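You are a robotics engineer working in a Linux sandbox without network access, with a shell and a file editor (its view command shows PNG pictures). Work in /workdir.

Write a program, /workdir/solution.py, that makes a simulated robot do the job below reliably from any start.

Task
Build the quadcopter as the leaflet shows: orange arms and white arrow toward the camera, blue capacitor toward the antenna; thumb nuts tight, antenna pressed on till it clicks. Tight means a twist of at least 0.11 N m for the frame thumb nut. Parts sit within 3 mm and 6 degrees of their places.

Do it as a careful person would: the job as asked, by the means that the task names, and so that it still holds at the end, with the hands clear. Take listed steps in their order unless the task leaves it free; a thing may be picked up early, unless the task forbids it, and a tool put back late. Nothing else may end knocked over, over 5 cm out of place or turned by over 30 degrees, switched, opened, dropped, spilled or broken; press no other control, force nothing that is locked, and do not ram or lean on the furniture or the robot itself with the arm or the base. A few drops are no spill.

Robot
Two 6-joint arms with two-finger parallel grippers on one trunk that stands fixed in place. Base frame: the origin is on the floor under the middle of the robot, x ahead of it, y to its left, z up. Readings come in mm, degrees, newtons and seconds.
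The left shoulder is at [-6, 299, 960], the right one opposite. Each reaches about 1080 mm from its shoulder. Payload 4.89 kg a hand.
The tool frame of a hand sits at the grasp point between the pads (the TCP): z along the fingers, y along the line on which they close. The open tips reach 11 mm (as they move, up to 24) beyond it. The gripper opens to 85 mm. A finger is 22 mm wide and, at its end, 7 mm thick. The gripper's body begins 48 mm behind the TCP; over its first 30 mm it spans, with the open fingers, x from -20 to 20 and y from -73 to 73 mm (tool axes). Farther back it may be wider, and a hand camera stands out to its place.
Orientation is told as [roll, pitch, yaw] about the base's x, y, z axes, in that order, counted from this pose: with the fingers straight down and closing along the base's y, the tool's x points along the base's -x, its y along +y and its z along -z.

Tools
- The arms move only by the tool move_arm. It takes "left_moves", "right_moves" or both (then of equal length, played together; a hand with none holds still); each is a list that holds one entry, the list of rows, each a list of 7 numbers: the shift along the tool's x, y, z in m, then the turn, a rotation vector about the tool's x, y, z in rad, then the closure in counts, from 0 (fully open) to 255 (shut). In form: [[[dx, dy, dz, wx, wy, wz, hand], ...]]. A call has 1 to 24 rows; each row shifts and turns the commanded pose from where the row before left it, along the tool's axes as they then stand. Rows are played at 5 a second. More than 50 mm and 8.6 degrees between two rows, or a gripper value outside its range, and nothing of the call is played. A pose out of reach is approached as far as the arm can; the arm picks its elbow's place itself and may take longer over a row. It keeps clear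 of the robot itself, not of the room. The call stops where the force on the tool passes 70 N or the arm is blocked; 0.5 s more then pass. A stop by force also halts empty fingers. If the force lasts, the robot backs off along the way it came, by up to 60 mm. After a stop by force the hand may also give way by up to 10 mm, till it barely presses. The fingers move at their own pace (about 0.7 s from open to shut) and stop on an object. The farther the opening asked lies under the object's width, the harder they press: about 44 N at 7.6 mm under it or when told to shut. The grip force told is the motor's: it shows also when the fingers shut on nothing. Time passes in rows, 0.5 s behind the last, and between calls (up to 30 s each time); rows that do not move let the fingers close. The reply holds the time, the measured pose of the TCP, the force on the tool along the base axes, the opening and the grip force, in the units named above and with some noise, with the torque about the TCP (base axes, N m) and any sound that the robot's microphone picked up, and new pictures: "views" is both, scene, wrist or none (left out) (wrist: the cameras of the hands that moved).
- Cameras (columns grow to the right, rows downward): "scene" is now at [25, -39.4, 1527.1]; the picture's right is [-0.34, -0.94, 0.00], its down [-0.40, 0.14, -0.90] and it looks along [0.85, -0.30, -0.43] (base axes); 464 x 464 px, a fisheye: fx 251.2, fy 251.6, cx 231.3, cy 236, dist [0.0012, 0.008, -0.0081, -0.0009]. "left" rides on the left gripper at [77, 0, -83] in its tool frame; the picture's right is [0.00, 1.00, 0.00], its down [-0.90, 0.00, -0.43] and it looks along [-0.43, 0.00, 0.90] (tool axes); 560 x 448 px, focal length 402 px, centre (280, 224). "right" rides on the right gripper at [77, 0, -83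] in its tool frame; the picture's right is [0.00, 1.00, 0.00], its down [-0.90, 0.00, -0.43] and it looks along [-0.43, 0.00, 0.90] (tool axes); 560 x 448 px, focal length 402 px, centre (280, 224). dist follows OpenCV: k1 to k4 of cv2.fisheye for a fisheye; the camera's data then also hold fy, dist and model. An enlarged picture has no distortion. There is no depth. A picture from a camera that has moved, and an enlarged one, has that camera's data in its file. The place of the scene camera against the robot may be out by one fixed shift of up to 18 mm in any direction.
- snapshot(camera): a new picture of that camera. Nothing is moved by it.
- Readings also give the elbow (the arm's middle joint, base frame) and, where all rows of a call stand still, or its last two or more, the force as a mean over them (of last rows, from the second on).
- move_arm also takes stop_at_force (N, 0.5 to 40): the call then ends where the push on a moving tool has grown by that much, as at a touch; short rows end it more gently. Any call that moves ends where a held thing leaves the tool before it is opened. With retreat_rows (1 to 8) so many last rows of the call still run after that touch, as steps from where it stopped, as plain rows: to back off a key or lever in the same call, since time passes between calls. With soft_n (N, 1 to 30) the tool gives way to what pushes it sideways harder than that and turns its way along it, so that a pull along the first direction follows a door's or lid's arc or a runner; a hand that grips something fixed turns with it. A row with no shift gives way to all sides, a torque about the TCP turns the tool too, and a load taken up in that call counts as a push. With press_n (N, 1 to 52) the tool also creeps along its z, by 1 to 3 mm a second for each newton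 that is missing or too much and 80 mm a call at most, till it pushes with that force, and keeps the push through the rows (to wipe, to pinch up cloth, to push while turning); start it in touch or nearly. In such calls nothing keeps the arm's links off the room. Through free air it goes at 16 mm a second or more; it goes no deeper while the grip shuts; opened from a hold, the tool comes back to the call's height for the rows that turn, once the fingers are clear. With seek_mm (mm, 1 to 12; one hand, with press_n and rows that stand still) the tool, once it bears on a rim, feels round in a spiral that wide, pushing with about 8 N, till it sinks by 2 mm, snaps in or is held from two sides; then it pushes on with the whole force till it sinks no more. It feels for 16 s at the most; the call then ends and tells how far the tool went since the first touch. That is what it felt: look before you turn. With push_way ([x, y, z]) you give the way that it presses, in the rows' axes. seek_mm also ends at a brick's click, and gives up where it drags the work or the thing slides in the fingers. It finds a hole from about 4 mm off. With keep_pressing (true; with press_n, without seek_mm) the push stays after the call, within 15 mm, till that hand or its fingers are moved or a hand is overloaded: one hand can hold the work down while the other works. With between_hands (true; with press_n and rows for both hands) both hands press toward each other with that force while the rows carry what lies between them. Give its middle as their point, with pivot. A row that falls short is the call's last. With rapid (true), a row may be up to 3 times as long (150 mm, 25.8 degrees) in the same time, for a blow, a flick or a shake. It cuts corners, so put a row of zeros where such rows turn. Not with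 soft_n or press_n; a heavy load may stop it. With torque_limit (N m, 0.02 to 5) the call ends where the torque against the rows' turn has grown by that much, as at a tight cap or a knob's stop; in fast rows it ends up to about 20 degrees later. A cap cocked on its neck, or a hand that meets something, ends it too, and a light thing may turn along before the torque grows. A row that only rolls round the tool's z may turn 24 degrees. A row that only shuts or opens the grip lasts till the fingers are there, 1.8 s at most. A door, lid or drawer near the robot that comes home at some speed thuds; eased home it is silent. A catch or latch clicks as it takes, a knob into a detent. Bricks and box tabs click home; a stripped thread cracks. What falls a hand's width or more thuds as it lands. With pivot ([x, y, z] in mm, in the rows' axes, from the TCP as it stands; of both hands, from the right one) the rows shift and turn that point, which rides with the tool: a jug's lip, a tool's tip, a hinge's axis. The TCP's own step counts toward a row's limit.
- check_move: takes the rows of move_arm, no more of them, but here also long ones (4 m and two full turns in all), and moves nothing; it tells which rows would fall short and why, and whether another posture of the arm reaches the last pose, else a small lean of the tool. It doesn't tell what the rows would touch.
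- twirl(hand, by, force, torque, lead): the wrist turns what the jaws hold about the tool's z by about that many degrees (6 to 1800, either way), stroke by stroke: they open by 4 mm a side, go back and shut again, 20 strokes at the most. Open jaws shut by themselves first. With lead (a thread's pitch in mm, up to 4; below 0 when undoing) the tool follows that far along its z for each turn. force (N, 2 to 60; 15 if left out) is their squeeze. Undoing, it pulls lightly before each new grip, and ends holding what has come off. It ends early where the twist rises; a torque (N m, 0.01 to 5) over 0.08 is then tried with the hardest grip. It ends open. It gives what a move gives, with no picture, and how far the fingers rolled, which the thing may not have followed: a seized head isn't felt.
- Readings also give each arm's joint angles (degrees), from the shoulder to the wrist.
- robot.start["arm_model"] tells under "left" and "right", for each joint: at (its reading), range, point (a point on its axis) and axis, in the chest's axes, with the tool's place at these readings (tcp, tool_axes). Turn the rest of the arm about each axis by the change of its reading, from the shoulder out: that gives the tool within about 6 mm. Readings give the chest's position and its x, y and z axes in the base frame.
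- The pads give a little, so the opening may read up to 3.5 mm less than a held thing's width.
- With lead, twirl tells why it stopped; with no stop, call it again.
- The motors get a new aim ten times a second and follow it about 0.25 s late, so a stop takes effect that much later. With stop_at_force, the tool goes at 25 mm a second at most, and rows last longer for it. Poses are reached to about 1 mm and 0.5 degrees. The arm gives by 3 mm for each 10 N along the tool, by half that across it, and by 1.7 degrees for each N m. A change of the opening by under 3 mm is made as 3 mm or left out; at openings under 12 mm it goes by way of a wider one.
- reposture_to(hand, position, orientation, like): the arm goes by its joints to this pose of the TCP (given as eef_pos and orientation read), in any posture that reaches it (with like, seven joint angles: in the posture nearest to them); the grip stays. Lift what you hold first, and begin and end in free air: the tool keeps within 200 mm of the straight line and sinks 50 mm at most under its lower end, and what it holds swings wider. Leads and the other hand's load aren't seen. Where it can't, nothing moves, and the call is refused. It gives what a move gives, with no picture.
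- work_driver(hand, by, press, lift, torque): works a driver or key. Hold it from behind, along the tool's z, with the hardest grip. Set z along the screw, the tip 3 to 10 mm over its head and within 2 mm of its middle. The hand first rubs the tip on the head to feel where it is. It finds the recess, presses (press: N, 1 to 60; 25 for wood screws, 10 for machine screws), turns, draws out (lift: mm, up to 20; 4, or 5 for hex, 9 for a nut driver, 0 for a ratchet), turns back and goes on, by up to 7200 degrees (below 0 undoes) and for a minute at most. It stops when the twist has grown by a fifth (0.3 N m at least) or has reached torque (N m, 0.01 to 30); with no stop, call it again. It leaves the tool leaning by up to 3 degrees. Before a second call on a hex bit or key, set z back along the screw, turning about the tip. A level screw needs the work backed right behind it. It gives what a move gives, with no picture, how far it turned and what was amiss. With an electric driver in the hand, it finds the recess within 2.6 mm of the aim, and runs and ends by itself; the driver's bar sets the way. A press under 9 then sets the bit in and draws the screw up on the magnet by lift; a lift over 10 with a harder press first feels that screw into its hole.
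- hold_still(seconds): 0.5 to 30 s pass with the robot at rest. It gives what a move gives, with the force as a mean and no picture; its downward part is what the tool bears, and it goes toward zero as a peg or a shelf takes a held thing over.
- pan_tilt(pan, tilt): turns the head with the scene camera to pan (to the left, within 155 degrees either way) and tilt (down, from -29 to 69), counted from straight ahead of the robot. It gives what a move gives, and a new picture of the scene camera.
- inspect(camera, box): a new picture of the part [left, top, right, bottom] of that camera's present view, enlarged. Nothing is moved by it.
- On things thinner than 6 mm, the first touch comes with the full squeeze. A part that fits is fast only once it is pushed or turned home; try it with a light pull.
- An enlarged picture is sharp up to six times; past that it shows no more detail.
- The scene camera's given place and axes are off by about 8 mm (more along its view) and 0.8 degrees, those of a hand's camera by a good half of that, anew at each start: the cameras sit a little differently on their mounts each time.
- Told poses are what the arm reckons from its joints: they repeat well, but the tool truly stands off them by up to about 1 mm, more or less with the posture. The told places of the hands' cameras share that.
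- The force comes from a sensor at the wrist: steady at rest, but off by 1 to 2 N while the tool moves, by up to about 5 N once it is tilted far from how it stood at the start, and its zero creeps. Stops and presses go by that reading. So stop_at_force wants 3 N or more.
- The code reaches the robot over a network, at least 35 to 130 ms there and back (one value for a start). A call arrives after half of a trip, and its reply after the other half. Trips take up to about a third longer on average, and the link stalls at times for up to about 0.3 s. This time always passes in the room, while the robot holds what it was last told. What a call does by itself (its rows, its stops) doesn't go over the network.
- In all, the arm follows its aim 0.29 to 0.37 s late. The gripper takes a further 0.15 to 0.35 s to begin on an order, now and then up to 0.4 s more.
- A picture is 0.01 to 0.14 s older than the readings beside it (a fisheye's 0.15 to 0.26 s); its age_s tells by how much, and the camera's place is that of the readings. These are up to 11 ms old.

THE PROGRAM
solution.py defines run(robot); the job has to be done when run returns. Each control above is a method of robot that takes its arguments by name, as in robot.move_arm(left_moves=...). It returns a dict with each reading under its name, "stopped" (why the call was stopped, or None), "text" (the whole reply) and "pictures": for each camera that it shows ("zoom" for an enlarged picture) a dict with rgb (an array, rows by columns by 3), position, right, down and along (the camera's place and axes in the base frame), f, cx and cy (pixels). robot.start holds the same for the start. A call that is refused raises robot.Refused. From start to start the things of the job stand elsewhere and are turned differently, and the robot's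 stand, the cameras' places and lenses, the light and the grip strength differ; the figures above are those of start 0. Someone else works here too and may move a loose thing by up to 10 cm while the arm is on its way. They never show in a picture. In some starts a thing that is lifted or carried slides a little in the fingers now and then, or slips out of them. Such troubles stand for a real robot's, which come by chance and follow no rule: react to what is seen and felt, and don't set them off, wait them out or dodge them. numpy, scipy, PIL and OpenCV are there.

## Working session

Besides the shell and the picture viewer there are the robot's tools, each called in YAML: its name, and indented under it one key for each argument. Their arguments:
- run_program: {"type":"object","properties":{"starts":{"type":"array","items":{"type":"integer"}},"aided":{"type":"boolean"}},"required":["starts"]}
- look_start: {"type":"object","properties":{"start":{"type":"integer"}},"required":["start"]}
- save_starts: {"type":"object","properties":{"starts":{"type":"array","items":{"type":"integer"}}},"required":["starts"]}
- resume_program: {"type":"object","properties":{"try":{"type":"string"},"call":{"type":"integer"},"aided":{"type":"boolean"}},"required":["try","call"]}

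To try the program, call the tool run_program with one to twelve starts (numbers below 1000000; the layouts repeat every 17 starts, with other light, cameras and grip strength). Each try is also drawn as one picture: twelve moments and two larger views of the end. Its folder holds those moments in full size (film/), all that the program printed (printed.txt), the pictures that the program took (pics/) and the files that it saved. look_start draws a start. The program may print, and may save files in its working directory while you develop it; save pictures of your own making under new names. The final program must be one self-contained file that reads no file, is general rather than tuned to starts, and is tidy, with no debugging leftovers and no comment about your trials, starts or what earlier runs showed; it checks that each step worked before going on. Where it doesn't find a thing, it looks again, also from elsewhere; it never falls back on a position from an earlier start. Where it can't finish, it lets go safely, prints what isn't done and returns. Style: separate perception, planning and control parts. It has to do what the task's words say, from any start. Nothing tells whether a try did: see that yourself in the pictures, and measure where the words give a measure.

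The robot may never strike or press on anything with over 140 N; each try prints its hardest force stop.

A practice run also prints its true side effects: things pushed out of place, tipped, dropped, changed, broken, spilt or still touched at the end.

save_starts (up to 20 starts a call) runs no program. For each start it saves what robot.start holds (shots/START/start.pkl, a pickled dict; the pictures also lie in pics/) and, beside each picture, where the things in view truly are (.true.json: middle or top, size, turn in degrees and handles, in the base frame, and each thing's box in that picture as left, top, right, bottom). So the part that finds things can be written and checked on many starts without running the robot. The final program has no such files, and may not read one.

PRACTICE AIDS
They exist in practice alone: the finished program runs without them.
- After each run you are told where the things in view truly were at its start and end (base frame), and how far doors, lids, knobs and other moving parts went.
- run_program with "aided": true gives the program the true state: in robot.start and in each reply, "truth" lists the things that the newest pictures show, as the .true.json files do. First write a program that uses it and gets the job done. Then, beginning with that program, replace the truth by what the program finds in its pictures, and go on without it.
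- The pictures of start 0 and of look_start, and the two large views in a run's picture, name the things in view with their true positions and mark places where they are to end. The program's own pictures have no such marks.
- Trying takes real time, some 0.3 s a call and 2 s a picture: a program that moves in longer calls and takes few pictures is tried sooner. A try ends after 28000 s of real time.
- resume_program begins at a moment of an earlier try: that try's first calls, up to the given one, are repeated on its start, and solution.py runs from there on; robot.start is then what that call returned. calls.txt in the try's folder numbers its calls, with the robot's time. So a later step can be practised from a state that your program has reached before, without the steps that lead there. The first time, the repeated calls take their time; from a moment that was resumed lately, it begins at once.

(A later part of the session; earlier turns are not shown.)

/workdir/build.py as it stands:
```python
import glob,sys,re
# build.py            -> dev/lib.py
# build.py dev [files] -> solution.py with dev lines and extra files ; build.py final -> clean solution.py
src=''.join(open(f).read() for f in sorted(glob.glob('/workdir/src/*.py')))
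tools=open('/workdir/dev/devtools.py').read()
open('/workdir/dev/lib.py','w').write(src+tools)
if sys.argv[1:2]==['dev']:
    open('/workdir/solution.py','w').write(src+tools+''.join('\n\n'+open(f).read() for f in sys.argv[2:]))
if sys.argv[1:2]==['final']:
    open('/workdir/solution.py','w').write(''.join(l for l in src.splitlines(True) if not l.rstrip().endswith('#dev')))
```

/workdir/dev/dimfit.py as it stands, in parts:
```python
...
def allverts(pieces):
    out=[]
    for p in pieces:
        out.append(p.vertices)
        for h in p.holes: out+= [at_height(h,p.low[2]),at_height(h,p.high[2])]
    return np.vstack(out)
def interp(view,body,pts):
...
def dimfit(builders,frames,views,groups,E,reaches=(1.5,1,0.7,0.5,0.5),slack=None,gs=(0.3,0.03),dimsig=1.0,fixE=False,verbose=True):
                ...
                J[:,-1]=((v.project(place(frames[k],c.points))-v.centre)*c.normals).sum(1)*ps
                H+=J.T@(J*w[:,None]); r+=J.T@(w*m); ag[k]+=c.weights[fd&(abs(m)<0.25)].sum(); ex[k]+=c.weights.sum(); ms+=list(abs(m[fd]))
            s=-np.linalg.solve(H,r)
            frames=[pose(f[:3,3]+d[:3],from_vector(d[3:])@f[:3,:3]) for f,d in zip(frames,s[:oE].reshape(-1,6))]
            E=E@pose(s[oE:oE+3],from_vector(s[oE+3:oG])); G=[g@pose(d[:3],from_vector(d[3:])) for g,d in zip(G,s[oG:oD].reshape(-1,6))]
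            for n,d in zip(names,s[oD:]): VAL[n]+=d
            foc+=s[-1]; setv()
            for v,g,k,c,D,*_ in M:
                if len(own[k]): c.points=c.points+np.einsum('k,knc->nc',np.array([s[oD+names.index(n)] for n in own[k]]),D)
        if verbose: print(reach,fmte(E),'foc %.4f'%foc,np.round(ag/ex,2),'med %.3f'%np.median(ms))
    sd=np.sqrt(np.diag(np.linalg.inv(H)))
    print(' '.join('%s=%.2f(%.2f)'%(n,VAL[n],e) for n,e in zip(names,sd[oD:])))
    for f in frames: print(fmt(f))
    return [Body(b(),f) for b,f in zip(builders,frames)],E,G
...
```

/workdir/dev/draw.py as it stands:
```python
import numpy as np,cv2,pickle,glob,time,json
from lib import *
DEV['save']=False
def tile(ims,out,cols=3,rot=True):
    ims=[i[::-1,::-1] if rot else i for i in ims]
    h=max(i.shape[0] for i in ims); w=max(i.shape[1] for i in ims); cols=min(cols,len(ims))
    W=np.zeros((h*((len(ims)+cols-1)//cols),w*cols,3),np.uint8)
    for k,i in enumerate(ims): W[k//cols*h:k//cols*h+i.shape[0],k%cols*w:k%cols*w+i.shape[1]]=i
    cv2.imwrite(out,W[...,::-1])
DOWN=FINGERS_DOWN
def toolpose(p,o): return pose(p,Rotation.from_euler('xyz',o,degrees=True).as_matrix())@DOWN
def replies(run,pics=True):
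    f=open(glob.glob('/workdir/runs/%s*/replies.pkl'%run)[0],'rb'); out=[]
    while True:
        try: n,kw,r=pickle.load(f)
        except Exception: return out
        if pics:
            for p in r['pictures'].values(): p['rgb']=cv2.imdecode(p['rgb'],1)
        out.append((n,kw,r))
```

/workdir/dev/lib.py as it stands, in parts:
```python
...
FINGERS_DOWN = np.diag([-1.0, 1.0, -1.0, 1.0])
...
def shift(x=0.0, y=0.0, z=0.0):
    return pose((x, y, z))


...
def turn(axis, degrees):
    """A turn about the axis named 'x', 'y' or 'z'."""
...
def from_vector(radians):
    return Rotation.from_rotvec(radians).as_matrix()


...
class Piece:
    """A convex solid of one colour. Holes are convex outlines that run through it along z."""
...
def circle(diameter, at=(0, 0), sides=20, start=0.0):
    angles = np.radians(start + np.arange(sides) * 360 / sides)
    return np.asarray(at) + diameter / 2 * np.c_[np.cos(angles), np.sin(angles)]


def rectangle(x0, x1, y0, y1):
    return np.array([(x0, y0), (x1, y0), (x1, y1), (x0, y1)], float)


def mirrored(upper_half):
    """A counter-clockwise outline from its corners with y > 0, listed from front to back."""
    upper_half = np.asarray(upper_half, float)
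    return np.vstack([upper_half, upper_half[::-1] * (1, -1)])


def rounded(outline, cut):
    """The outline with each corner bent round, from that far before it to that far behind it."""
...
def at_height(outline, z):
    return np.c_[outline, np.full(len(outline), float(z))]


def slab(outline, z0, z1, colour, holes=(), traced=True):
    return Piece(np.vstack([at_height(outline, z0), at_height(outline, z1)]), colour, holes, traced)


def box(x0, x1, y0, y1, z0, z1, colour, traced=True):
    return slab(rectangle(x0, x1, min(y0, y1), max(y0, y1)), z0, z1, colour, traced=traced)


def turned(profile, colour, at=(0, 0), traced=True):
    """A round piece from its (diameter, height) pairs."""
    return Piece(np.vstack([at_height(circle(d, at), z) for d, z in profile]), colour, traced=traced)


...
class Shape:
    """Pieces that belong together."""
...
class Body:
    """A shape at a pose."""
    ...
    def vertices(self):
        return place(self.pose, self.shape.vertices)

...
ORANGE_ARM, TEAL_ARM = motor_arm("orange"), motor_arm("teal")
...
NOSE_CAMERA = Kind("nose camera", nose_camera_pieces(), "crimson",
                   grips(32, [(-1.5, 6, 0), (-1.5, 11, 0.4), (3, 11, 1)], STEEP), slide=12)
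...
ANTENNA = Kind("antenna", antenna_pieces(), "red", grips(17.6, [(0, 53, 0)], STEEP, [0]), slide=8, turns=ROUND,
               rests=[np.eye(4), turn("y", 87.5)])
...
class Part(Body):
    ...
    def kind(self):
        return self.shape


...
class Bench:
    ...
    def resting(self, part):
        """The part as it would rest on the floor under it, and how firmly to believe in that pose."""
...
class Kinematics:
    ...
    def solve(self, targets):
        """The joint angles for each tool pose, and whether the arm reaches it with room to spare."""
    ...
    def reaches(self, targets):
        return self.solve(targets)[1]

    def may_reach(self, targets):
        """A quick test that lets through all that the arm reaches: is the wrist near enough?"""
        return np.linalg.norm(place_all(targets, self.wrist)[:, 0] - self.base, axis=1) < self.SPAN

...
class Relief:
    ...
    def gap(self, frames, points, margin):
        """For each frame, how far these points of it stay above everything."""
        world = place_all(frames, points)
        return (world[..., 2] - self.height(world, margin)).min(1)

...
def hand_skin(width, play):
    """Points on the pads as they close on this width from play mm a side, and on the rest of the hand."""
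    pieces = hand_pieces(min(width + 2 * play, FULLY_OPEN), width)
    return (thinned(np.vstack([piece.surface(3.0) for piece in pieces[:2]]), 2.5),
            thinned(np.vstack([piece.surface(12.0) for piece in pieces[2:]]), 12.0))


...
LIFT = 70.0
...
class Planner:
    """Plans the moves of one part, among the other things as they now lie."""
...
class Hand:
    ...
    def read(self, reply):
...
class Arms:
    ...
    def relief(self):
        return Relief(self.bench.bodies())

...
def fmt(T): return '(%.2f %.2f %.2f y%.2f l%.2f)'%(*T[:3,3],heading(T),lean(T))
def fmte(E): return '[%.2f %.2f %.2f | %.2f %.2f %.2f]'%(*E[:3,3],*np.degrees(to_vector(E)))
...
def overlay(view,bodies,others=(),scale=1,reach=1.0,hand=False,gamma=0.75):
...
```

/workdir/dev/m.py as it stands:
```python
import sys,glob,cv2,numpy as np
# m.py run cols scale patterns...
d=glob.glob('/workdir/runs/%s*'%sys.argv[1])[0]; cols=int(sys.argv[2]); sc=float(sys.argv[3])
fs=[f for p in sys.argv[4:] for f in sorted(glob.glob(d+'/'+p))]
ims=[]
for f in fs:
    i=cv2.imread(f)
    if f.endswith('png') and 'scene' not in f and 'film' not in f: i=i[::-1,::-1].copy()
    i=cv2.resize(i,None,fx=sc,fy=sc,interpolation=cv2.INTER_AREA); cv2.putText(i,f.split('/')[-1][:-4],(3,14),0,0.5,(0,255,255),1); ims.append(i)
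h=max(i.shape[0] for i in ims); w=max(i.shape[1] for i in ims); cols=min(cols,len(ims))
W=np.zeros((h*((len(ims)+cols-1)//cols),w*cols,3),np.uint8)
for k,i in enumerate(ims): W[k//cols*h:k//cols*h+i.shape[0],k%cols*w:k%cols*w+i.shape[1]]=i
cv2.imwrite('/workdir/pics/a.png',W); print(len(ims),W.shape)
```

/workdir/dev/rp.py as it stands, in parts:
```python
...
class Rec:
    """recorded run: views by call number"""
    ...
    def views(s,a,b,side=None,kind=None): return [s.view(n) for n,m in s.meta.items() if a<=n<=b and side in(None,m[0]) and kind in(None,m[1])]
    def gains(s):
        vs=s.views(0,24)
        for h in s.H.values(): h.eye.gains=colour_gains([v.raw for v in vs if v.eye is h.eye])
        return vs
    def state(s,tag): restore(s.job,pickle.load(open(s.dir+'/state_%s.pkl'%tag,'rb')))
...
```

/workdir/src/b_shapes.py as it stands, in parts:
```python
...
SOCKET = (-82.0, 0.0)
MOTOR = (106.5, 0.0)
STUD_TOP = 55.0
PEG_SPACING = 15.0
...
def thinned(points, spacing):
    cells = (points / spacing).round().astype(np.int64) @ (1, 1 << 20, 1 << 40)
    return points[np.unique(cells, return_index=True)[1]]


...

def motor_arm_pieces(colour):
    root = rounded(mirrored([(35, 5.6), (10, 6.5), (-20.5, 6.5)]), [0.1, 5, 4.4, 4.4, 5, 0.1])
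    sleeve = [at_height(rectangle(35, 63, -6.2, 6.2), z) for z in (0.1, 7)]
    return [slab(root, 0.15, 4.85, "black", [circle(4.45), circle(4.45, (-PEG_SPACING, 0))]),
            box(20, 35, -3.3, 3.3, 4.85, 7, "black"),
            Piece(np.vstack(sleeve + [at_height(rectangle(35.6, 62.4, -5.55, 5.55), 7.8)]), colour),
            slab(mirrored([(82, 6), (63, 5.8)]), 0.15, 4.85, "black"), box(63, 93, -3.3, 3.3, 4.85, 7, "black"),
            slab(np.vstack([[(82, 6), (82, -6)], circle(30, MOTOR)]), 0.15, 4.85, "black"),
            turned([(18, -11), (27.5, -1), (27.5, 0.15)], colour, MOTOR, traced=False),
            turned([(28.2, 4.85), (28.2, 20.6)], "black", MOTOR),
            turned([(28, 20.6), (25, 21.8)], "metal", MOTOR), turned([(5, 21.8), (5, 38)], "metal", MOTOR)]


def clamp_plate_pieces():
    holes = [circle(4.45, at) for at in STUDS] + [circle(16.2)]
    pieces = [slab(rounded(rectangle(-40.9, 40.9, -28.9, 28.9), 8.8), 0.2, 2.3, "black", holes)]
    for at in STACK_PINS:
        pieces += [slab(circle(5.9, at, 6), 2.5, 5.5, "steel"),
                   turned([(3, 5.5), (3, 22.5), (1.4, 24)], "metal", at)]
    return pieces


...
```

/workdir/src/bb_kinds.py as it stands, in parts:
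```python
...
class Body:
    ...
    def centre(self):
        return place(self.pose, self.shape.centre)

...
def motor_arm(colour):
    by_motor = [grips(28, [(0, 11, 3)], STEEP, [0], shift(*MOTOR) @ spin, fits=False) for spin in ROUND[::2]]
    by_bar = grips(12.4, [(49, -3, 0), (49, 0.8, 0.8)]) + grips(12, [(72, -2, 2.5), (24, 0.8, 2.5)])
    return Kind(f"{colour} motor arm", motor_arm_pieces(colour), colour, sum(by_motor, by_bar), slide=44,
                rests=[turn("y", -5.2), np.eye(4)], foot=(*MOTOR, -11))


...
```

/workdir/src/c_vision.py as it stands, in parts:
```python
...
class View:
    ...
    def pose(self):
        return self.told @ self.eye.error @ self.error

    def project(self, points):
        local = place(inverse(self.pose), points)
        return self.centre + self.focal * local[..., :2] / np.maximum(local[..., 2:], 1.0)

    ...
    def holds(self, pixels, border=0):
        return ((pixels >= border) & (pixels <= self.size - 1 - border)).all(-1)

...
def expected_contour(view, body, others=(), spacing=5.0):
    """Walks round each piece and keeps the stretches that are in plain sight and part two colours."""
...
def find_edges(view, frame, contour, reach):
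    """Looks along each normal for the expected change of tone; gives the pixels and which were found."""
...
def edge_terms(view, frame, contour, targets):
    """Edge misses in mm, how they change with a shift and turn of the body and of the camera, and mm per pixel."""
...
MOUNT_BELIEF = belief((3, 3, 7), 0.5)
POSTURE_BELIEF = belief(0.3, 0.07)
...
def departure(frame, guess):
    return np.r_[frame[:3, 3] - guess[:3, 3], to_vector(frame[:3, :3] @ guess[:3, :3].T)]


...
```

```bash
cd /workdir && cat > dev/dimfit2.py <<'E'
from rp import *
from dimfit import allverts,interp
VAL={}; USED=[]
def P(n,v):
    VAL.setdefault(n,float(v)); USED.append(n); return VAL[n]
def bundle(scenes,reaches=(1.5,1,0.7,0.5,0.5),dimsig=1.0,swellsig=0.15):
    """scenes: list of dict(views, items=[(builder,pose,belief)], others)"""
    own={}; names=[]
    for sc in scenes:
        for b,_,_ in sc['items']:
            USED.clear(); b(); own[b]=list(dict.fromkeys(USED)); names+=[n for n in own[b] if n not in names]
    v0=np.array([VAL[n] for n in names]); blocks=[]; o=0
    for sc in scenes:
        sc['frames']=[f.copy() for _,f,_ in sc['items']]; sc['oB']=o; o+=6*len(sc['items']); sc['oE']=o; o+=6; sc['oV']=o; o+=6*len(sc['views']); sc['oS']=o; o+=1; sc['swell']=0.
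        blocks+=[f for _,_,f in sc['items']]+[MOUNT_BELIEF]+[POSTURE_BELIEF]*len(sc['views'])+[np.eye(1)/swellsig**2]
    oD=o; prior=block_diag(*blocks,np.eye(len(names))/dimsig**2); N=len(prior); I=np.eye(4)
    for reach in reaches:
        shapes={b:Shape(b()) for b in own}; dV={}
        for b in own:
            V=allverts(shapes[b].pieces); d=[]
            for n in own[b]:
                VAL[n]+=0.01; d.append((allverts(b())-V)/0.01); VAL[n]-=0.01
            dV[b]=np.array(d).reshape(len(own[b]),len(V),3)
        M=[]
        for sc in scenes:
            bodies=sc['bodies']=[Body(shapes[b],f) for (b,_,_),f in zip(sc['items'],sc['frames'])]
            for iv,v in enumerate(sc['views']):
                for k,body in enumerate(bodies):
                    if not v.holds(v.project(body.vertices())).any(): continue
                    c=expected_contour(v,body,[b for b in bodies if b is not body]+sc['others'],5.)
                    if len(c.points)<4: continue
                    bl=sc['items'][k][0]; a,b,t=interp(v,body,c.points); D=dV[bl][:,a]*(1-t)[:,None]+dV[bl][:,b]*t[:,None]
                    M.append([sc,iv,k,bl,c,D,*find_edges(v,body.pose,c,reach)])
        for nar in (0.6,0.4,0.3,0.2,0.2):
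            x=[]
            for sc in scenes: x+=[*[departure(f,g) for f,(_,g,_) in zip(sc['frames'],sc['items'])],departure(sc['views'][0].eye.error,I),*[departure(v.error,I) for v in sc['views']],[sc['swell']]]
            x=np.concatenate(x+[np.array([VAL[n] for n in names])-v0]); H=prior.copy(); r=prior@x; ag=ex=0; ms=[]
            for sc,iv,k,bl,c,D,tg,fd,cl in M:
                F=sc['frames'][k]; m,jb,jc,ps=edge_terms(sc['views'][iv],F,c,tg); m=m+sc['swell']*ps; nz=np.hypot(0.08,0.4*ps)
                w=fd*cl*c.weights/(1+(m/np.maximum(nar*reach,nz))**2)/nz**2
                idx=np.r_[sc['oB']+6*k+np.arange(6),sc['oE']+np.arange(6),sc['oV']+6*iv+np.arange(6),sc['oS'],[oD+names.index(n) for n in own[bl]]].astype(int)
                J=np.column_stack([jb,jc,jc,ps]+[((D[i]@F[:3,:3].T)*jb[:,:3]).sum(1) for i in range(len(own[bl]))])
                H[np.ix_(idx,idx)]+=J.T@(J*w[:,None]); r[idx]+=J.T@(w*m); ag+=c.weights[fd&(abs(m)<2.5*np.hypot(.12,.4*ps))].sum(); ex+=c.weights.sum(); ms+=list(abs(m[fd]))
            s=-np.linalg.solve(H,r)
            for sc in scenes:
                sc['frames']=[pose(f[:3,3]+d[:3],from_vector(d[3:])@f[:3,:3]) for f,d in zip(sc['frames'],s[sc['oB']:sc['oE']].reshape(-1,6))]
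                for cam,d in zip([sc['views'][0].eye,*sc['views']],s[sc['oE']:sc['oS']].reshape(-1,6)): cam.error=cam.error@pose(d[:3],from_vector(d[3:]))
                sc['swell']+=s[sc['oS']]
            for n,d in zip(names,s[oD:]): VAL[n]+=d
            for sc,iv,k,bl,c,D,*_ in M:
                if own[bl]: c.points=c.points+np.einsum('k,knc->nc',np.array([s[oD+names.index(n)] for n in own[bl]]),D)
        print(reach,'support %.3f med %.3f'%(ag/ex,np.median(ms)),[(fmte(sc['views'][0].eye.error),round(sc['swell'],2)) for sc in scenes],flush=True)
    sd=np.sqrt(np.diag(np.linalg.inv(H)))
    print(' '.join('%s=%.2f(%.2f)'%(n,VAL[n],e) for n,e in zip(names,sd[oD:])))
    for sc in scenes:
        for f in sc['frames']: print(fmt(f))
E
cat > dev/t25.py <<'E'
from dimfit2 import *
def arm(colour):
    def build():
        M=(P('motor',106.2),0.); z0,z1=P('z0',0.15),P('z1',4.85)
        root=rounded(mirrored([(35,P('w35',5.6)),(10,P('w10',6.5)),(P('root',-20.3),P('w0',6.5))]),[0.1,5,4.4,4.4,5,0.1])
        s0,s1,sw,sz=P('s0',35),P('s1',63),P('sw',6.2),P('sz',7.8); c=P('sc',0.6)
        sleeve=[at_height(rectangle(s0,s1,-sw,sw),z) for z in (P('sz0',0.1),sz-0.8)]
        nx,nw=P('nx',82),P('nw',6)
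        return [slab(root,z0,z1,'black',[circle(P('hole',4.45)),circle(P('hole',4.45),(P('peg',-15),0))]),
            box(20,35,-3.3,3.3,z1,7,'black'),
            Piece(np.vstack(sleeve+[at_height(rectangle(s0+c,s1-c,c-sw,sw-c),sz)]),colour),
            slab(mirrored([(nx,nw),(s1,P('w63',5.8))]),z0,z1,'black'),box(63,93,-3.3,3.3,z1,7,'black'),
            slab(np.vstack([[(nx,nw),(nx,-nw)],circle(P('pad',29),M)]),z0,z1,'black'),
            turned([(18,-11),(27.5,-1),(27.5,0.15)],colour,M,traced=False),
            turned([(P('bell',28.2),z1),(P('bell',28.2),P('belltop',20.6)),(P('bell2',26.5),P('belltop2',21.8))],'black',M),turned([(5,21.8),(5,38)],'metal',M)]
    return build
B={ORANGE_ARM:arm('orange'),TEAL_ARM:arm('teal'),ANTENNA:antenna_pieces,NOSE_CAMERA:nose_camera_pieces}
scenes=[]
for run,last in (('018_start1',90),('018_start6',95)):
    r=Rec(run,100); r.gains(); r.state('end'); b=r.b
    V=r.views(25,last,'left','inspect'); items=[]
    for p in b.loose:
        if p.kind in B:
            body,firm=b.resting(p); items.append((B[p.kind],body.pose,firm))
    scenes.append(dict(views=V,items=items,others=b.fixtures))
bundle(scenes,reaches=(4,3,2,1.5,1,0.7,0.5,0.5))
for i,sc in enumerate(scenes):
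    print([np.round(v.error[2,3],2) for v in sc['views']])
    tile([overlay(v,sc['bodies'],sc['others']) for v in sc['views']][:20],'/tmp/b%d.png'%i,4)
E
time python3 dev/t25.py
```

```text
4 support 0.727 med 0.149 [('[1.20 0.86 -2.74 | 0.08 0.54 0.26]', np.float64(-0.11)), ('[5.29 -0.97 -7.46 | 0.40 -0.13 -0.55]', np.float64(-0.13))]
3 support 0.809 med 0.118 [('[1.12 0.92 -2.71 | 0.05 0.58 0.18]', np.float64(-0.01)), ('[5.19 -1.05 -7.60 | 0.39 -0.11 -0.60]', np.float64(-0.04))]
2 support 0.815 med 0.106 [('[1.12 0.79 -2.51 | 0.01 0.58 0.19]', np.float64(0.07)), ('[4.95 -1.12 -7.35 | 0.36 -0.07 -0.63]', np.float64(0.04))]
1.5 support 0.824 med 0.099 [('[1.13 0.62 -2.10 | -0.00 0.58 0.21]', np.float64(0.07)), ('[4.82 -1.20 -6.76 | 0.34 -0.07 -0.60]', np.float64(0.06))]
1 support 0.831 med 0.089 [('[1.18 0.64 -1.57 | 0.03 0.56 0.21]', np.float64(0.02)), ('[4.71 -1.16 -6.06 | 0.33 -0.07 -0.57]', np.float64(0.02))]
0.7 support 0.835 med 0.083 [('[1.23 0.66 -1.20 | 0.05 0.55 0.21]', np.float64(-0.0)), ('[4.60 -1.06 -5.74 | 0.34 -0.06 -0.54]', np.float64(0.01))]
0.5 support 0.834 med 0.079 [('[1.25 0.66 -0.95 | 0.05 0.54 0.22]', np.float64(-0.0)), ('[4.53 -0.99 -5.46 | 0.35 -0.06 -0.54]', np.float64(0.01))]
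0.5 support 0.835 med 0.079 [('[1.25 0.70 -0.90 | 0.07 0.54 0.21]', np.float64(0.0)), ('[4.53 -0.96 -5.41 | 0.35 -0.06 -0.54]', np.float64(0.01))]
motor=105.44(0.06) z0=0.47(0.04) z1=4.90(0.04) w35=5.42(0.02) w10=6.36(0.01) root=-20.38(0.02) w0=6.36(0.01) s0=34.30(0.03) s1=62.17(0.04) sw=6.18(0.01) sz=7.85(0.05) sc=0.63(0.03) sz0=0.49(0.05) nx=81.19(0.07) nw=5.69(0.02) hole=4.54(0.03) peg=-15.03(0.02) w63=5.66(0.02) pad=28.80(0.04) bell=27.83(0.03) belltop=20.59(0.05) bell2=25.67(0.46) belltop2=21.45(0.19)
(838.17 37.59 755.29 y-87.07 l0.13)
(938.51 42.71 754.97 y-87.02 l0.38)
(888.33 40.13 755.12 y-87.07 l0.22)
(988.58 45.31 754.99 y-87.00 l0.21)
(836.38 90.89 743.82 y144.50 l0.08)
(946.66 123.23 743.82 y-19.37 l0.07)
(842.43 147.18 755.36 y-89.95 l0.25)
(792.25 147.17 755.38 y-89.99 l0.23)
(740.51 -53.82 745.41 y84.21 l5.70)
(892.71 147.12 755.23 y-89.96 l0.22)
(984.91 230.41 739.75 y-28.20 l0.14)
(855.11 226.88 743.63 y-0.68 l0.21)
[np.float64(-0.01), np.float64(-0.3), np.float64(-0.13), np.float64(-0.01), np.float64(-0.63), np.float64(-0.2), np.float64(0.26), np.float64(0.17), np.float64(0.0), np.float64(-0.05), np.float64(-0.47), np.float64(-0.23), np.float64(0.32), np.float64(0.24), np.float64(0.27), np.float64(0.36), np.float64(0.11), np.float64(0.31)]
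[np.float64(-0.07), np.float64(-0.13), np.float64(-0.03), np.float64(0.18), np.float64(-0.33), np.float64(-0.3), np.float64(-0.02), np.float64(0.29), np.float64(-0.41), np.float64(-0.01), np.float64(-0.11), np.float64(-0.34), np.float64(-0.07), np.float64(0.26), np.float64(0.29), np.float64(0.17), np.float64(0.29), np.float64(0.17), np.float64(0.01), np.float64(0.16)]
real	0m20.096s
user	0m19.205s
sys	0m0.227s
```

```bash
cd /workdir && sed -i "s/P('motor',106.2)/P('motor',105.0)/; s/P('s0',35),P('s1',63)/P('s0',34),P('s1',62)/; s/P('nx',82),P('nw',6)/P('nx',81),P('nw',5.7)/; s/P('pad',29)/P('pad',28.7)/; s/box(20,35,/box(20,34,/; s/box(63,93,/box(62,93,/; s/\[(35,P/[(s0_(),P/; s/reaches=(4,3,2,1.5,1,0.7,0.5,0.5)/reaches=(4,3,2,1.5,1,0.7,0.7,0.7,0.7,0.5,0.5,0.5)/" dev/t25.py && sed -i "s/^def arm(colour):/s0_=lambda:P('s0',34)\ndef arm(colour):/" dev/t25.py && time python3 dev/t25.py | cut -c1-700 | sed 's/np.float64//g'
```

```text
4 support 0.715 med 0.147 [('[1.15 0.76 -1.14 | 0.16 0.57 0.28]', (0.02)), ('[4.95 -0.53 -5.06 | 0.43 -0.19 -0.49]', (-0.02))]
3 support 0.804 med 0.115 [('[1.07 0.66 -0.87 | 0.09 0.59 0.21]', (0.01)), ('[4.64 -0.67 -5.20 | 0.43 -0.12 -0.59]', (-0.02))]
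2 support 0.815 med 0.104 [('[1.13 0.86 -0.99 | 0.12 0.57 0.24]', (0.01)), ('[4.62 -0.82 -5.22 | 0.39 -0.11 -0.58]', (-0.01))]
1.5 support 0.827 med 0.097 [('[1.17 0.71 -0.89 | 0.08 0.56 0.22]', (0.02)), ('[4.58 -0.81 -5.21 | 0.40 -0.10 -0.57]', (0.01))]
1 support 0.833 med 0.088 [('[1.22 0.69 -0.79 | 0.08 0.55 0.21]', (0.02)), ('[4.53 -0.90 -5.16 | 0.37 -0.08 -0.56]', (0.02))]
0.7 support 0.838 med 0.083 [('[1.24 0.64 -0.68 | 0.07 0.55 0.20]', (0.03)), ('[4.49 -0.92 -5.11 | 0.36 -0.07 -0.53]', (0.04))]
0.7 support 0.839 med 0.081 [('[1.27 0.64 -0.70 | 0.07 0.54 0.22]', (0.02)), ('[4.49 -0.94 -5.10 | 0.36 -0.07 -0.53]', (0.03))]
0.7 support 0.839 med 0.081 [('[1.27 0.65 -0.71 | 0.07 0.54 0.23]', (0.01)), ('[4.48 -0.94 -5.10 | 0.36 -0.07 -0.53]', (0.02))]
0.7 support 0.839 med 0.081 [('[1.27 0.66 -0.71 | 0.08 0.54 0.22]', (0.01)), ('[4.47 -0.95 -5.09 | 0.36 -0.06 -0.54]', (0.01))]
0.5 support 0.837 med 0.079 [('[1.26 0.62 -0.62 | 0.07 0.54 0.22]', (0.03)), ('[4.47 -0.95 -5.03 | 0.36 -0.07 -0.53]', (0.04))]
0.5 support 0.838 med 0.079 [('[1.26 0.60 -0.61 | 0.06 0.54 0.22]', (0.03)), ('[4.47 -0.94 -5.02 | 0.36 -0.07 -0.53]', (0.04))]
0.5 support 0.837 med 0.079 [('[1.27 0.64 -0.63 | 0.07 0.54 0.22]', (0.03)), ('[4.47 -0.95 -5.04 | 0.36 -0.07 -0.53]', (0.03))]
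motor=105.22(0.04) z0=0.37(0.04) z1=4.79(0.03) s0=34.23(0.02) w35=5.43(0.02) w10=6.34(0.01) root=-20.41(0.02) w0=6.34(0.01) s1=62.01(0.02) sw=6.16(0.01) sz=7.74(0.04) sc=0.63(0.03) sz0=0.39(0.04) nx=81.02(0.06) nw=5.67(0.02) hole=4.55(0.03) peg=-15.07(0.02) w63=5.64(0.02) pad=28.74(0.04) bell=27.78(0.03) belltop=20.45(0.05) bell2=26.05(0.50) belltop2=21.18(0.20)
(838.22 37.52 755.35 y-87.07 l0.12)
(938.40 42.61 755.08 y-87.02 l0.36)
(888.31 40.04 755.19 y-87.08 l0.22)
(988.38 45.20 755.12 y-86.98 l0.20)
(836.44 90.82 743.74 y144.46 l0.08)
(946.60 123.08 743.76 y-10.59 l0.07)
(842.39 147.01 755.41 y-89.95 l0.25)
(792.28 147.00 755.43 y-90.00 l0.23)
(740.62 -53.51 745.33 y84.22 l5.78)
(892.58 146.95 755.30 y-89.96 l0.22)
(985.08 230.22 739.64 y-28.21 l0.15)
(855.05 226.70 743.60 y-1.89 l0.21)
[(0.06), (-0.24), (-0.07), (0.07), (-0.43), (-0.09), (0.27), (0.21), (-0.05), (-0.06), (-0.57), (-0.34), (0.19), (0.11), (0.22), (0.32), (0.1), (0.29)]
[(-0.02), (-0.08), (-0.05), (0.17), (-0.2), (-0.23), (-0.01), (0.29), (-0.51), (-0.1), (-0.17), (-0.4), (-0.08), (0.24), (0.29), (0.19), (0.3), (0.16), (0.02), (0.18)]
real	0m26.746s
user	0m26.395s
sys	0m0.212s
```

View /tmp/b0.png

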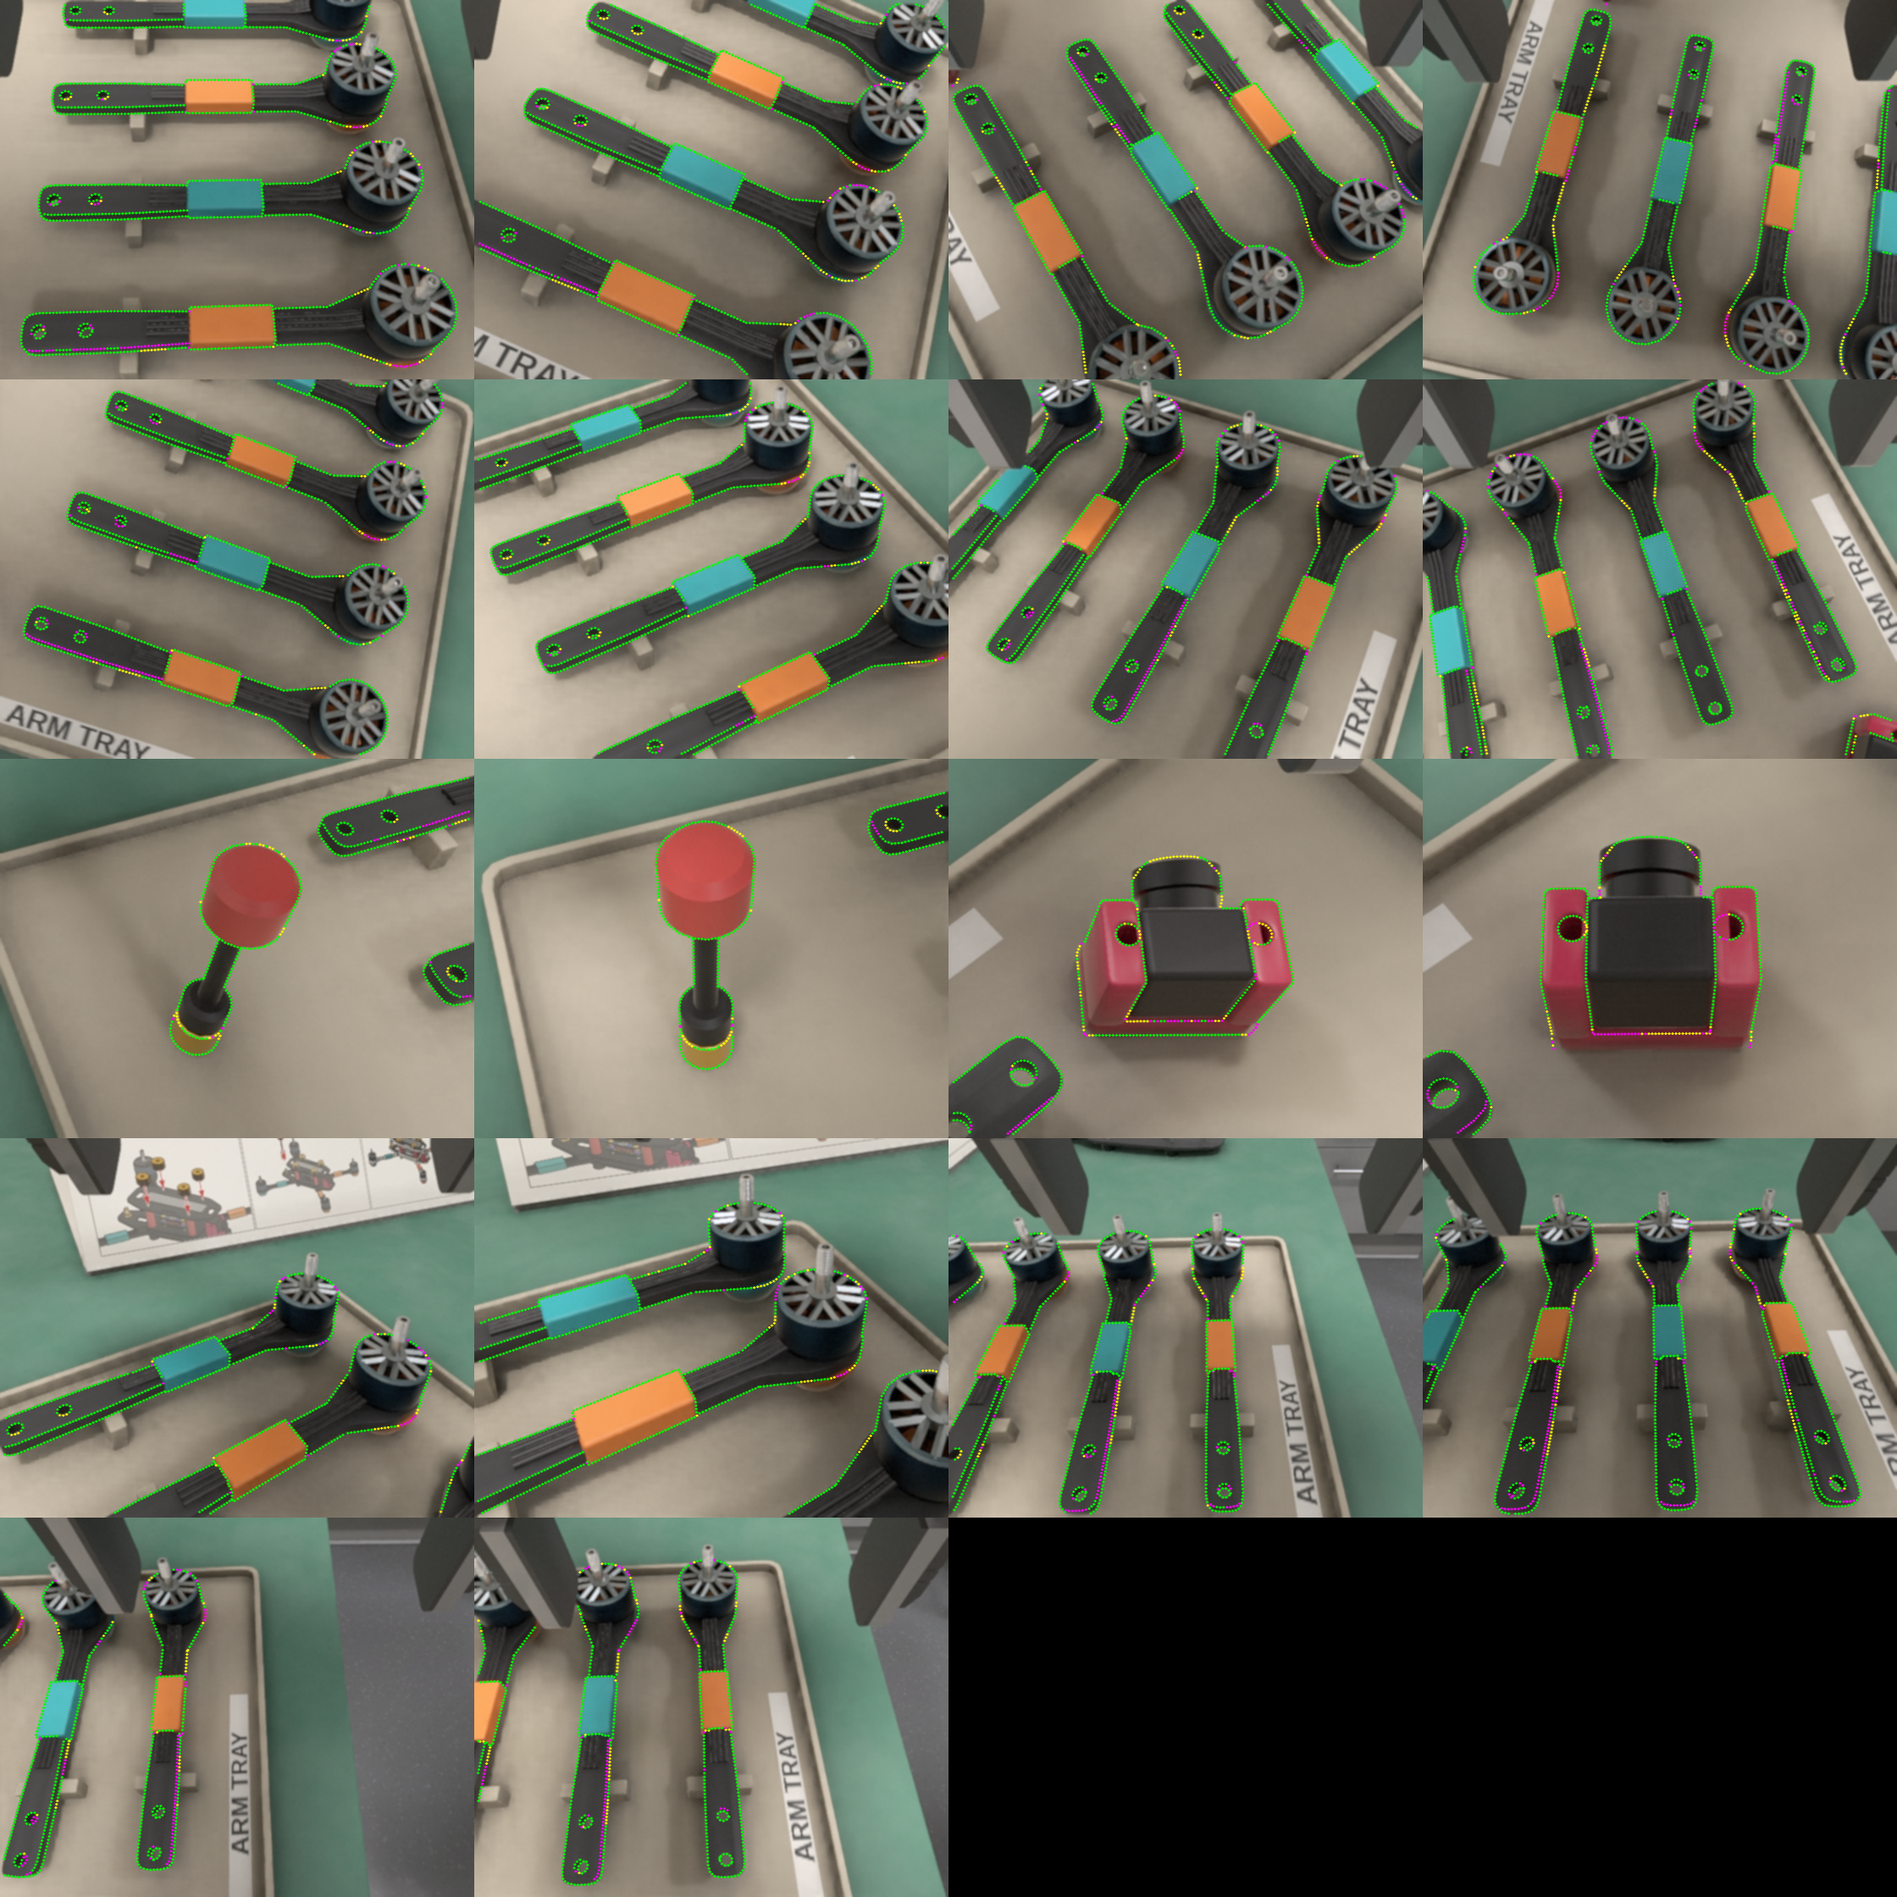

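```bash
cd /workdir && python3 - <<'E'
p='src/b_shapes.py'; s=open(p).read()
s=s.replace("MOTOR = (106.5, 0.0)","MOTOR = (105.0, 0.0)")
a=s.index('def motor_arm_pieces'); b=s.index('def clamp_plate_pieces')
s=s[:a]+'''def motor_arm_pieces(colour):
    root = rounded(mirrored([(34.1, 5.45), (10, 6.35), (-20.35, 6.35)]), [0.1, 5, 4.4, 4.4, 5, 0.1])
    sleeve = [at_height(rectangle(34.1, 61.9, -6.15, 6.15), z) for z in (0.25, 6.95)]
    return [slab(root, 0.25, 4.75, "black", [circle(4.55), circle(4.55, (-PEG_SPACING, 0))]),
            box(20, 34.1, -3.3, 3.3, 4.75, 7, "black"),
            Piece(np.vstack(sleeve + [at_height(rectangle(34.7, 61.3, -5.55, 5.55), 7.7)]), colour),
            slab(rectangle(61.9, 80.9, -5.65, 5.65), 0.25, 4.75, "black"), box(61.9, 92, -3.3, 3.3, 4.75, 7, "black"),
            slab(np.vstack([[(80.9, 5.65), (80.9, -5.65)], circle(28.7, MOTOR)]), 0.25, 4.75, "black"),
            turned([(18, -11), (27.5, -1), (27.5, 0.25)], colour, MOTOR, traced=False),
            turned([(27.8, 4.75), (27.8, 20.4), (26, 21.1)], "black", MOTOR),
            turned([(25, 21.1), (24, 21.6)], "metal", MOTOR), turned([(5, 21.6), (5, 38)], "metal", MOTOR)]


'''+s[b:]
open(p,'w').write(s)
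p='src/bb_kinds.py'; s=open(p).read()
s=s.replace("[(49, -3, 0), (49, 0.8, 0.8)]","[(48, -3, 0), (48, 0.8, 0.8)]").replace('rests=[turn("y", -5.2), np.eye(4)]','rests=[turn("y", -5.4), np.eye(4)]')
open(p,'w').write(s)
E
python3 build.py; cat > dev/t26.py <<'E'
from rp import *
r=Rec('018_start1',0); r.state('end'); b=r.b; K=r.H['right'].kinematics
for tilt in (0,15,30,45,55,65):
    out=[]
    for z in (765,835,900):
        d=np.arange(800,1300,5.); T=[shift(60+x,-420,z)@turn('y',-tilt)@FINGERS_DOWN for x in d]; ok=K.reaches(T)&K.may_reach(np.array(T)); out.append(d[ok].max() if ok.any() else 0)
    print(tilt,out)
print([ (q.shape.name,fmt(q.pose)) for q in b.fixtures])
for part in b.loose:
    if part.centre[0]>980:
        for h in r.job.arms.hands:
            pl=Planner(b,part); cnt=Counter()
            for g in part.kind.grips:
                tools=part.pose@part.kind.turns@g.tool; pads,rest=hand_skin(g.width,2.5)
                a=h.kinematics.reaches(tools); a2=a&h.kinematics.reaches(shift(z=LIFT)@tools); c=a2&(pl.relief.gap(tools,pads,2)>0.5); d=c&(pl.relief.gap(tools,rest,9)>2)
                cnt['reach']+=a.sum(); cnt['lift']+=a2.sum(); cnt['pads']+=c.sum(); cnt['rest']+=d.sum()
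            print(part.kind.name,fmt(part.pose),h.side,dict(cnt))
E
python3 dev/t26.py | sed 's/np.float64//g;s/np.int64//g'; python3 dev/m.py 018_start1 1 0.6 'film.png'; ls runs/018_start1/film
```

```text
0 [(905.0), (900.0), (885.0)]
15 [(965.0), (960.0), (950.0)]
30 [(1015.0), (1015.0), (1010.0)]
45 [(1045.0), (1050.0), (1050.0)]
55 [(1050.0), (1060.0), (1065.0)]
65 [(1050.0), (1060.0), (1070.0)]
[('arm tray', '(907.41 27.07 740.01 y2.46 l0.01)'), ('plate tray', '(911.00 -585.96 740.00 y-0.01 l0.00)'), ('leaflet', '(1088.34 -193.18 740.00 y-3.00 l0.00)')]
teal motor arm (986.63 48.76 761.23 y-86.45 l1.63) left {'reach': (3), 'lift': (3), 'pads': (3), 'rest': (0)}
teal motor arm (986.63 48.76 761.23 y-86.45 l1.63) right {'reach': (14), 'lift': (12), 'pads': (12), 'rest': (5)}
flight controller (992.85 -493.54 743.72 y-89.91 l0.06) left {'reach': (0), 'lift': (0), 'pads': (0), 'rest': (0)}
flight controller (992.85 -493.54 743.72 y-89.91 l0.06) right {'reach': (12), 'lift': (12), 'pads': (4), 'rest': (4)}
thumb nut (1034.07 -549.03 740.02 y0.00 l0.00) left {'reach': (0), 'lift': (0), 'pads': (0), 'rest': (0)}
thumb nut (1034.07 -549.03 740.02 y0.00 l0.00) right {'reach': (106), 'lift': (104), 'pads': (0), 'rest': (0)}
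1 (600, 768, 3)
00_0s.png
01_13s.png
02_31s.png
03_68s.png
04_89s.png
05_102s.png
06_149s.png
07_170s.png
08_208s.png
09_234s.png
10_280s.png
11_299s.png
```

```bash
cd /workdir && ls runs/018_start1/pics | head -14; python3 dev/m.py 018_start1 3 0.9 'pics/0[01][0-9]_*t.png' 'pics/02[0-4]_*t.png'; cat runs/004_start1/truth.json | head -c 2600
```

```text
000_left.json
000_left.png
000_right.json
000_right.png
000_scene.json
000_scene.png
005_left.json
005_left.png
007_left.json
007_left.png
009_left.json
009_left.png
012_left.json
012_left.png
10 (1612, 1512, 3)
[{"name": "bottom plate", "centre": [928.0, -282.0, 767.0], "size": [171.0, 58.0, 55.0], "yaw": 169.0, "tilt": 0, "foot_top_z": [740.0, 795.0]}, {"name": "orange motor arm", "centre": [841.0, -11.0, 769.0], "size": [140.0, 28.0, 49.0], "yaw": -87.0, "tilt": 0, "foot_top_z": [744.0, 793.0]}, {"name": "standoff", "centre": [817.0, -439.0, 754.0], "size": [10.0, 10.0, 28.0], "yaw": -145.0, "tilt": 0, "foot_top_z": [740.0, 768.0]}, {"name": "orange motor arm", "centre": [941.0, -6.0, 769.0], "size": [140.0, 28.0, 49.0], "yaw": -87.0, "tilt": 0, "foot_top_z": [744.0, 793.0]}, {"name": "standoff", "centre": [784.0, -707.0, 754.0], "size": [10.0, 10.0, 28.0], "yaw": -131.0, "tilt": 0, "foot_top_z": [740.0, 768.0]}, {"name": "teal motor arm", "centre": [891.0, -8.0, 769.0], "size": [140.0, 28.0, 49.0], "yaw": -87.0, "tilt": 0, "foot_top_z": [744.0, 793.0]}, {"name": "standoff", "centre": [963.0, -585.0, 758.0], "size": [10.0, 10.0, 28.0], "yaw": -26.0, "tilt": 0, "foot_top_z": [744.0, 772.0]}, {"name": "teal motor arm", "centre": [991.0, -3.0, 769.0], "size": [140.0, 28.0, 49.0], "yaw": -87.0, "tilt": 0, "foot_top_z": [744.0, 793.0]}, {"name": "standoff", "centre": [826.0, -677.0, 758.0], "size": [10.0, 10.0, 28.0], "yaw":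 -34.0, "tilt": 0, "foot_top_z": [744.0, 772.0]}, {"name": "clamp plate", "centre": [913.0, -709.0, 767.0], "size": [82.0, 58.0, 24.0], "yaw": -141.0, "tilt": 1, "foot_top_z": [754.0, 780.0]}, {"name": "speed controller board", "centre": [935.0, -486.0, 749.0], "size": [59.0, 42.0, 10.0], "yaw": -90.0, "tilt": 0, "foot_top_z": [744.0, 754.0]}, {"name": "flight controller board", "centre": [993.0, -493.0, 748.0], "size": [39.0, 39.0, 8.0], "yaw": -90.0, "tilt": 0, "foot_top_z": [744.0, 752.0]}, {"name": "nose camera", "centre": [834.0, 94.0, 757.0], "size": [28.0, 32.0, 27.0], "yaw": 144.0, "tilt": 0, "foot_top_z": [744.0, 771.0]}, {"name": "top plate", "centre": [916.0, -688.0, 755.0], "size": [136.0, 58.0, 4.0], "yaw": 0.0, "tilt": 0, "foot_top_z": [753.0, 757.0]}, {"name": "frame thumb nut", "centre": [841.0, -475.0, 750.0], "size": [17.0, 17.0, 12.0], "yaw": -90.0, "tilt": 0, "foot_top_z": [744.0, 756.0]}, {"name": "frame thumb nut", "centre": [898.0, -559.0, 750.0], "size": [17.0, 17.0, 12.0], "yaw": -61.0, "tilt": 0, "foot_top_z": [744.0, 756.0]}, {"name": "frame thumb nut", "centre": [1033.0, -547.0, 746.0], "size": [17.0, 17.0, 12.0], "yaw": 141.0, "tilt": 0, "foot_top_z": [740.0, 752.0]}, {"name": "tail antenna", "centre": [946.0, 124.0, 780.0], "size": [18.0, 18.0, 72.0], "yaw": -87.0, "tilt": 0, "foot_top_z": [744.0, 816.0]}]
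```

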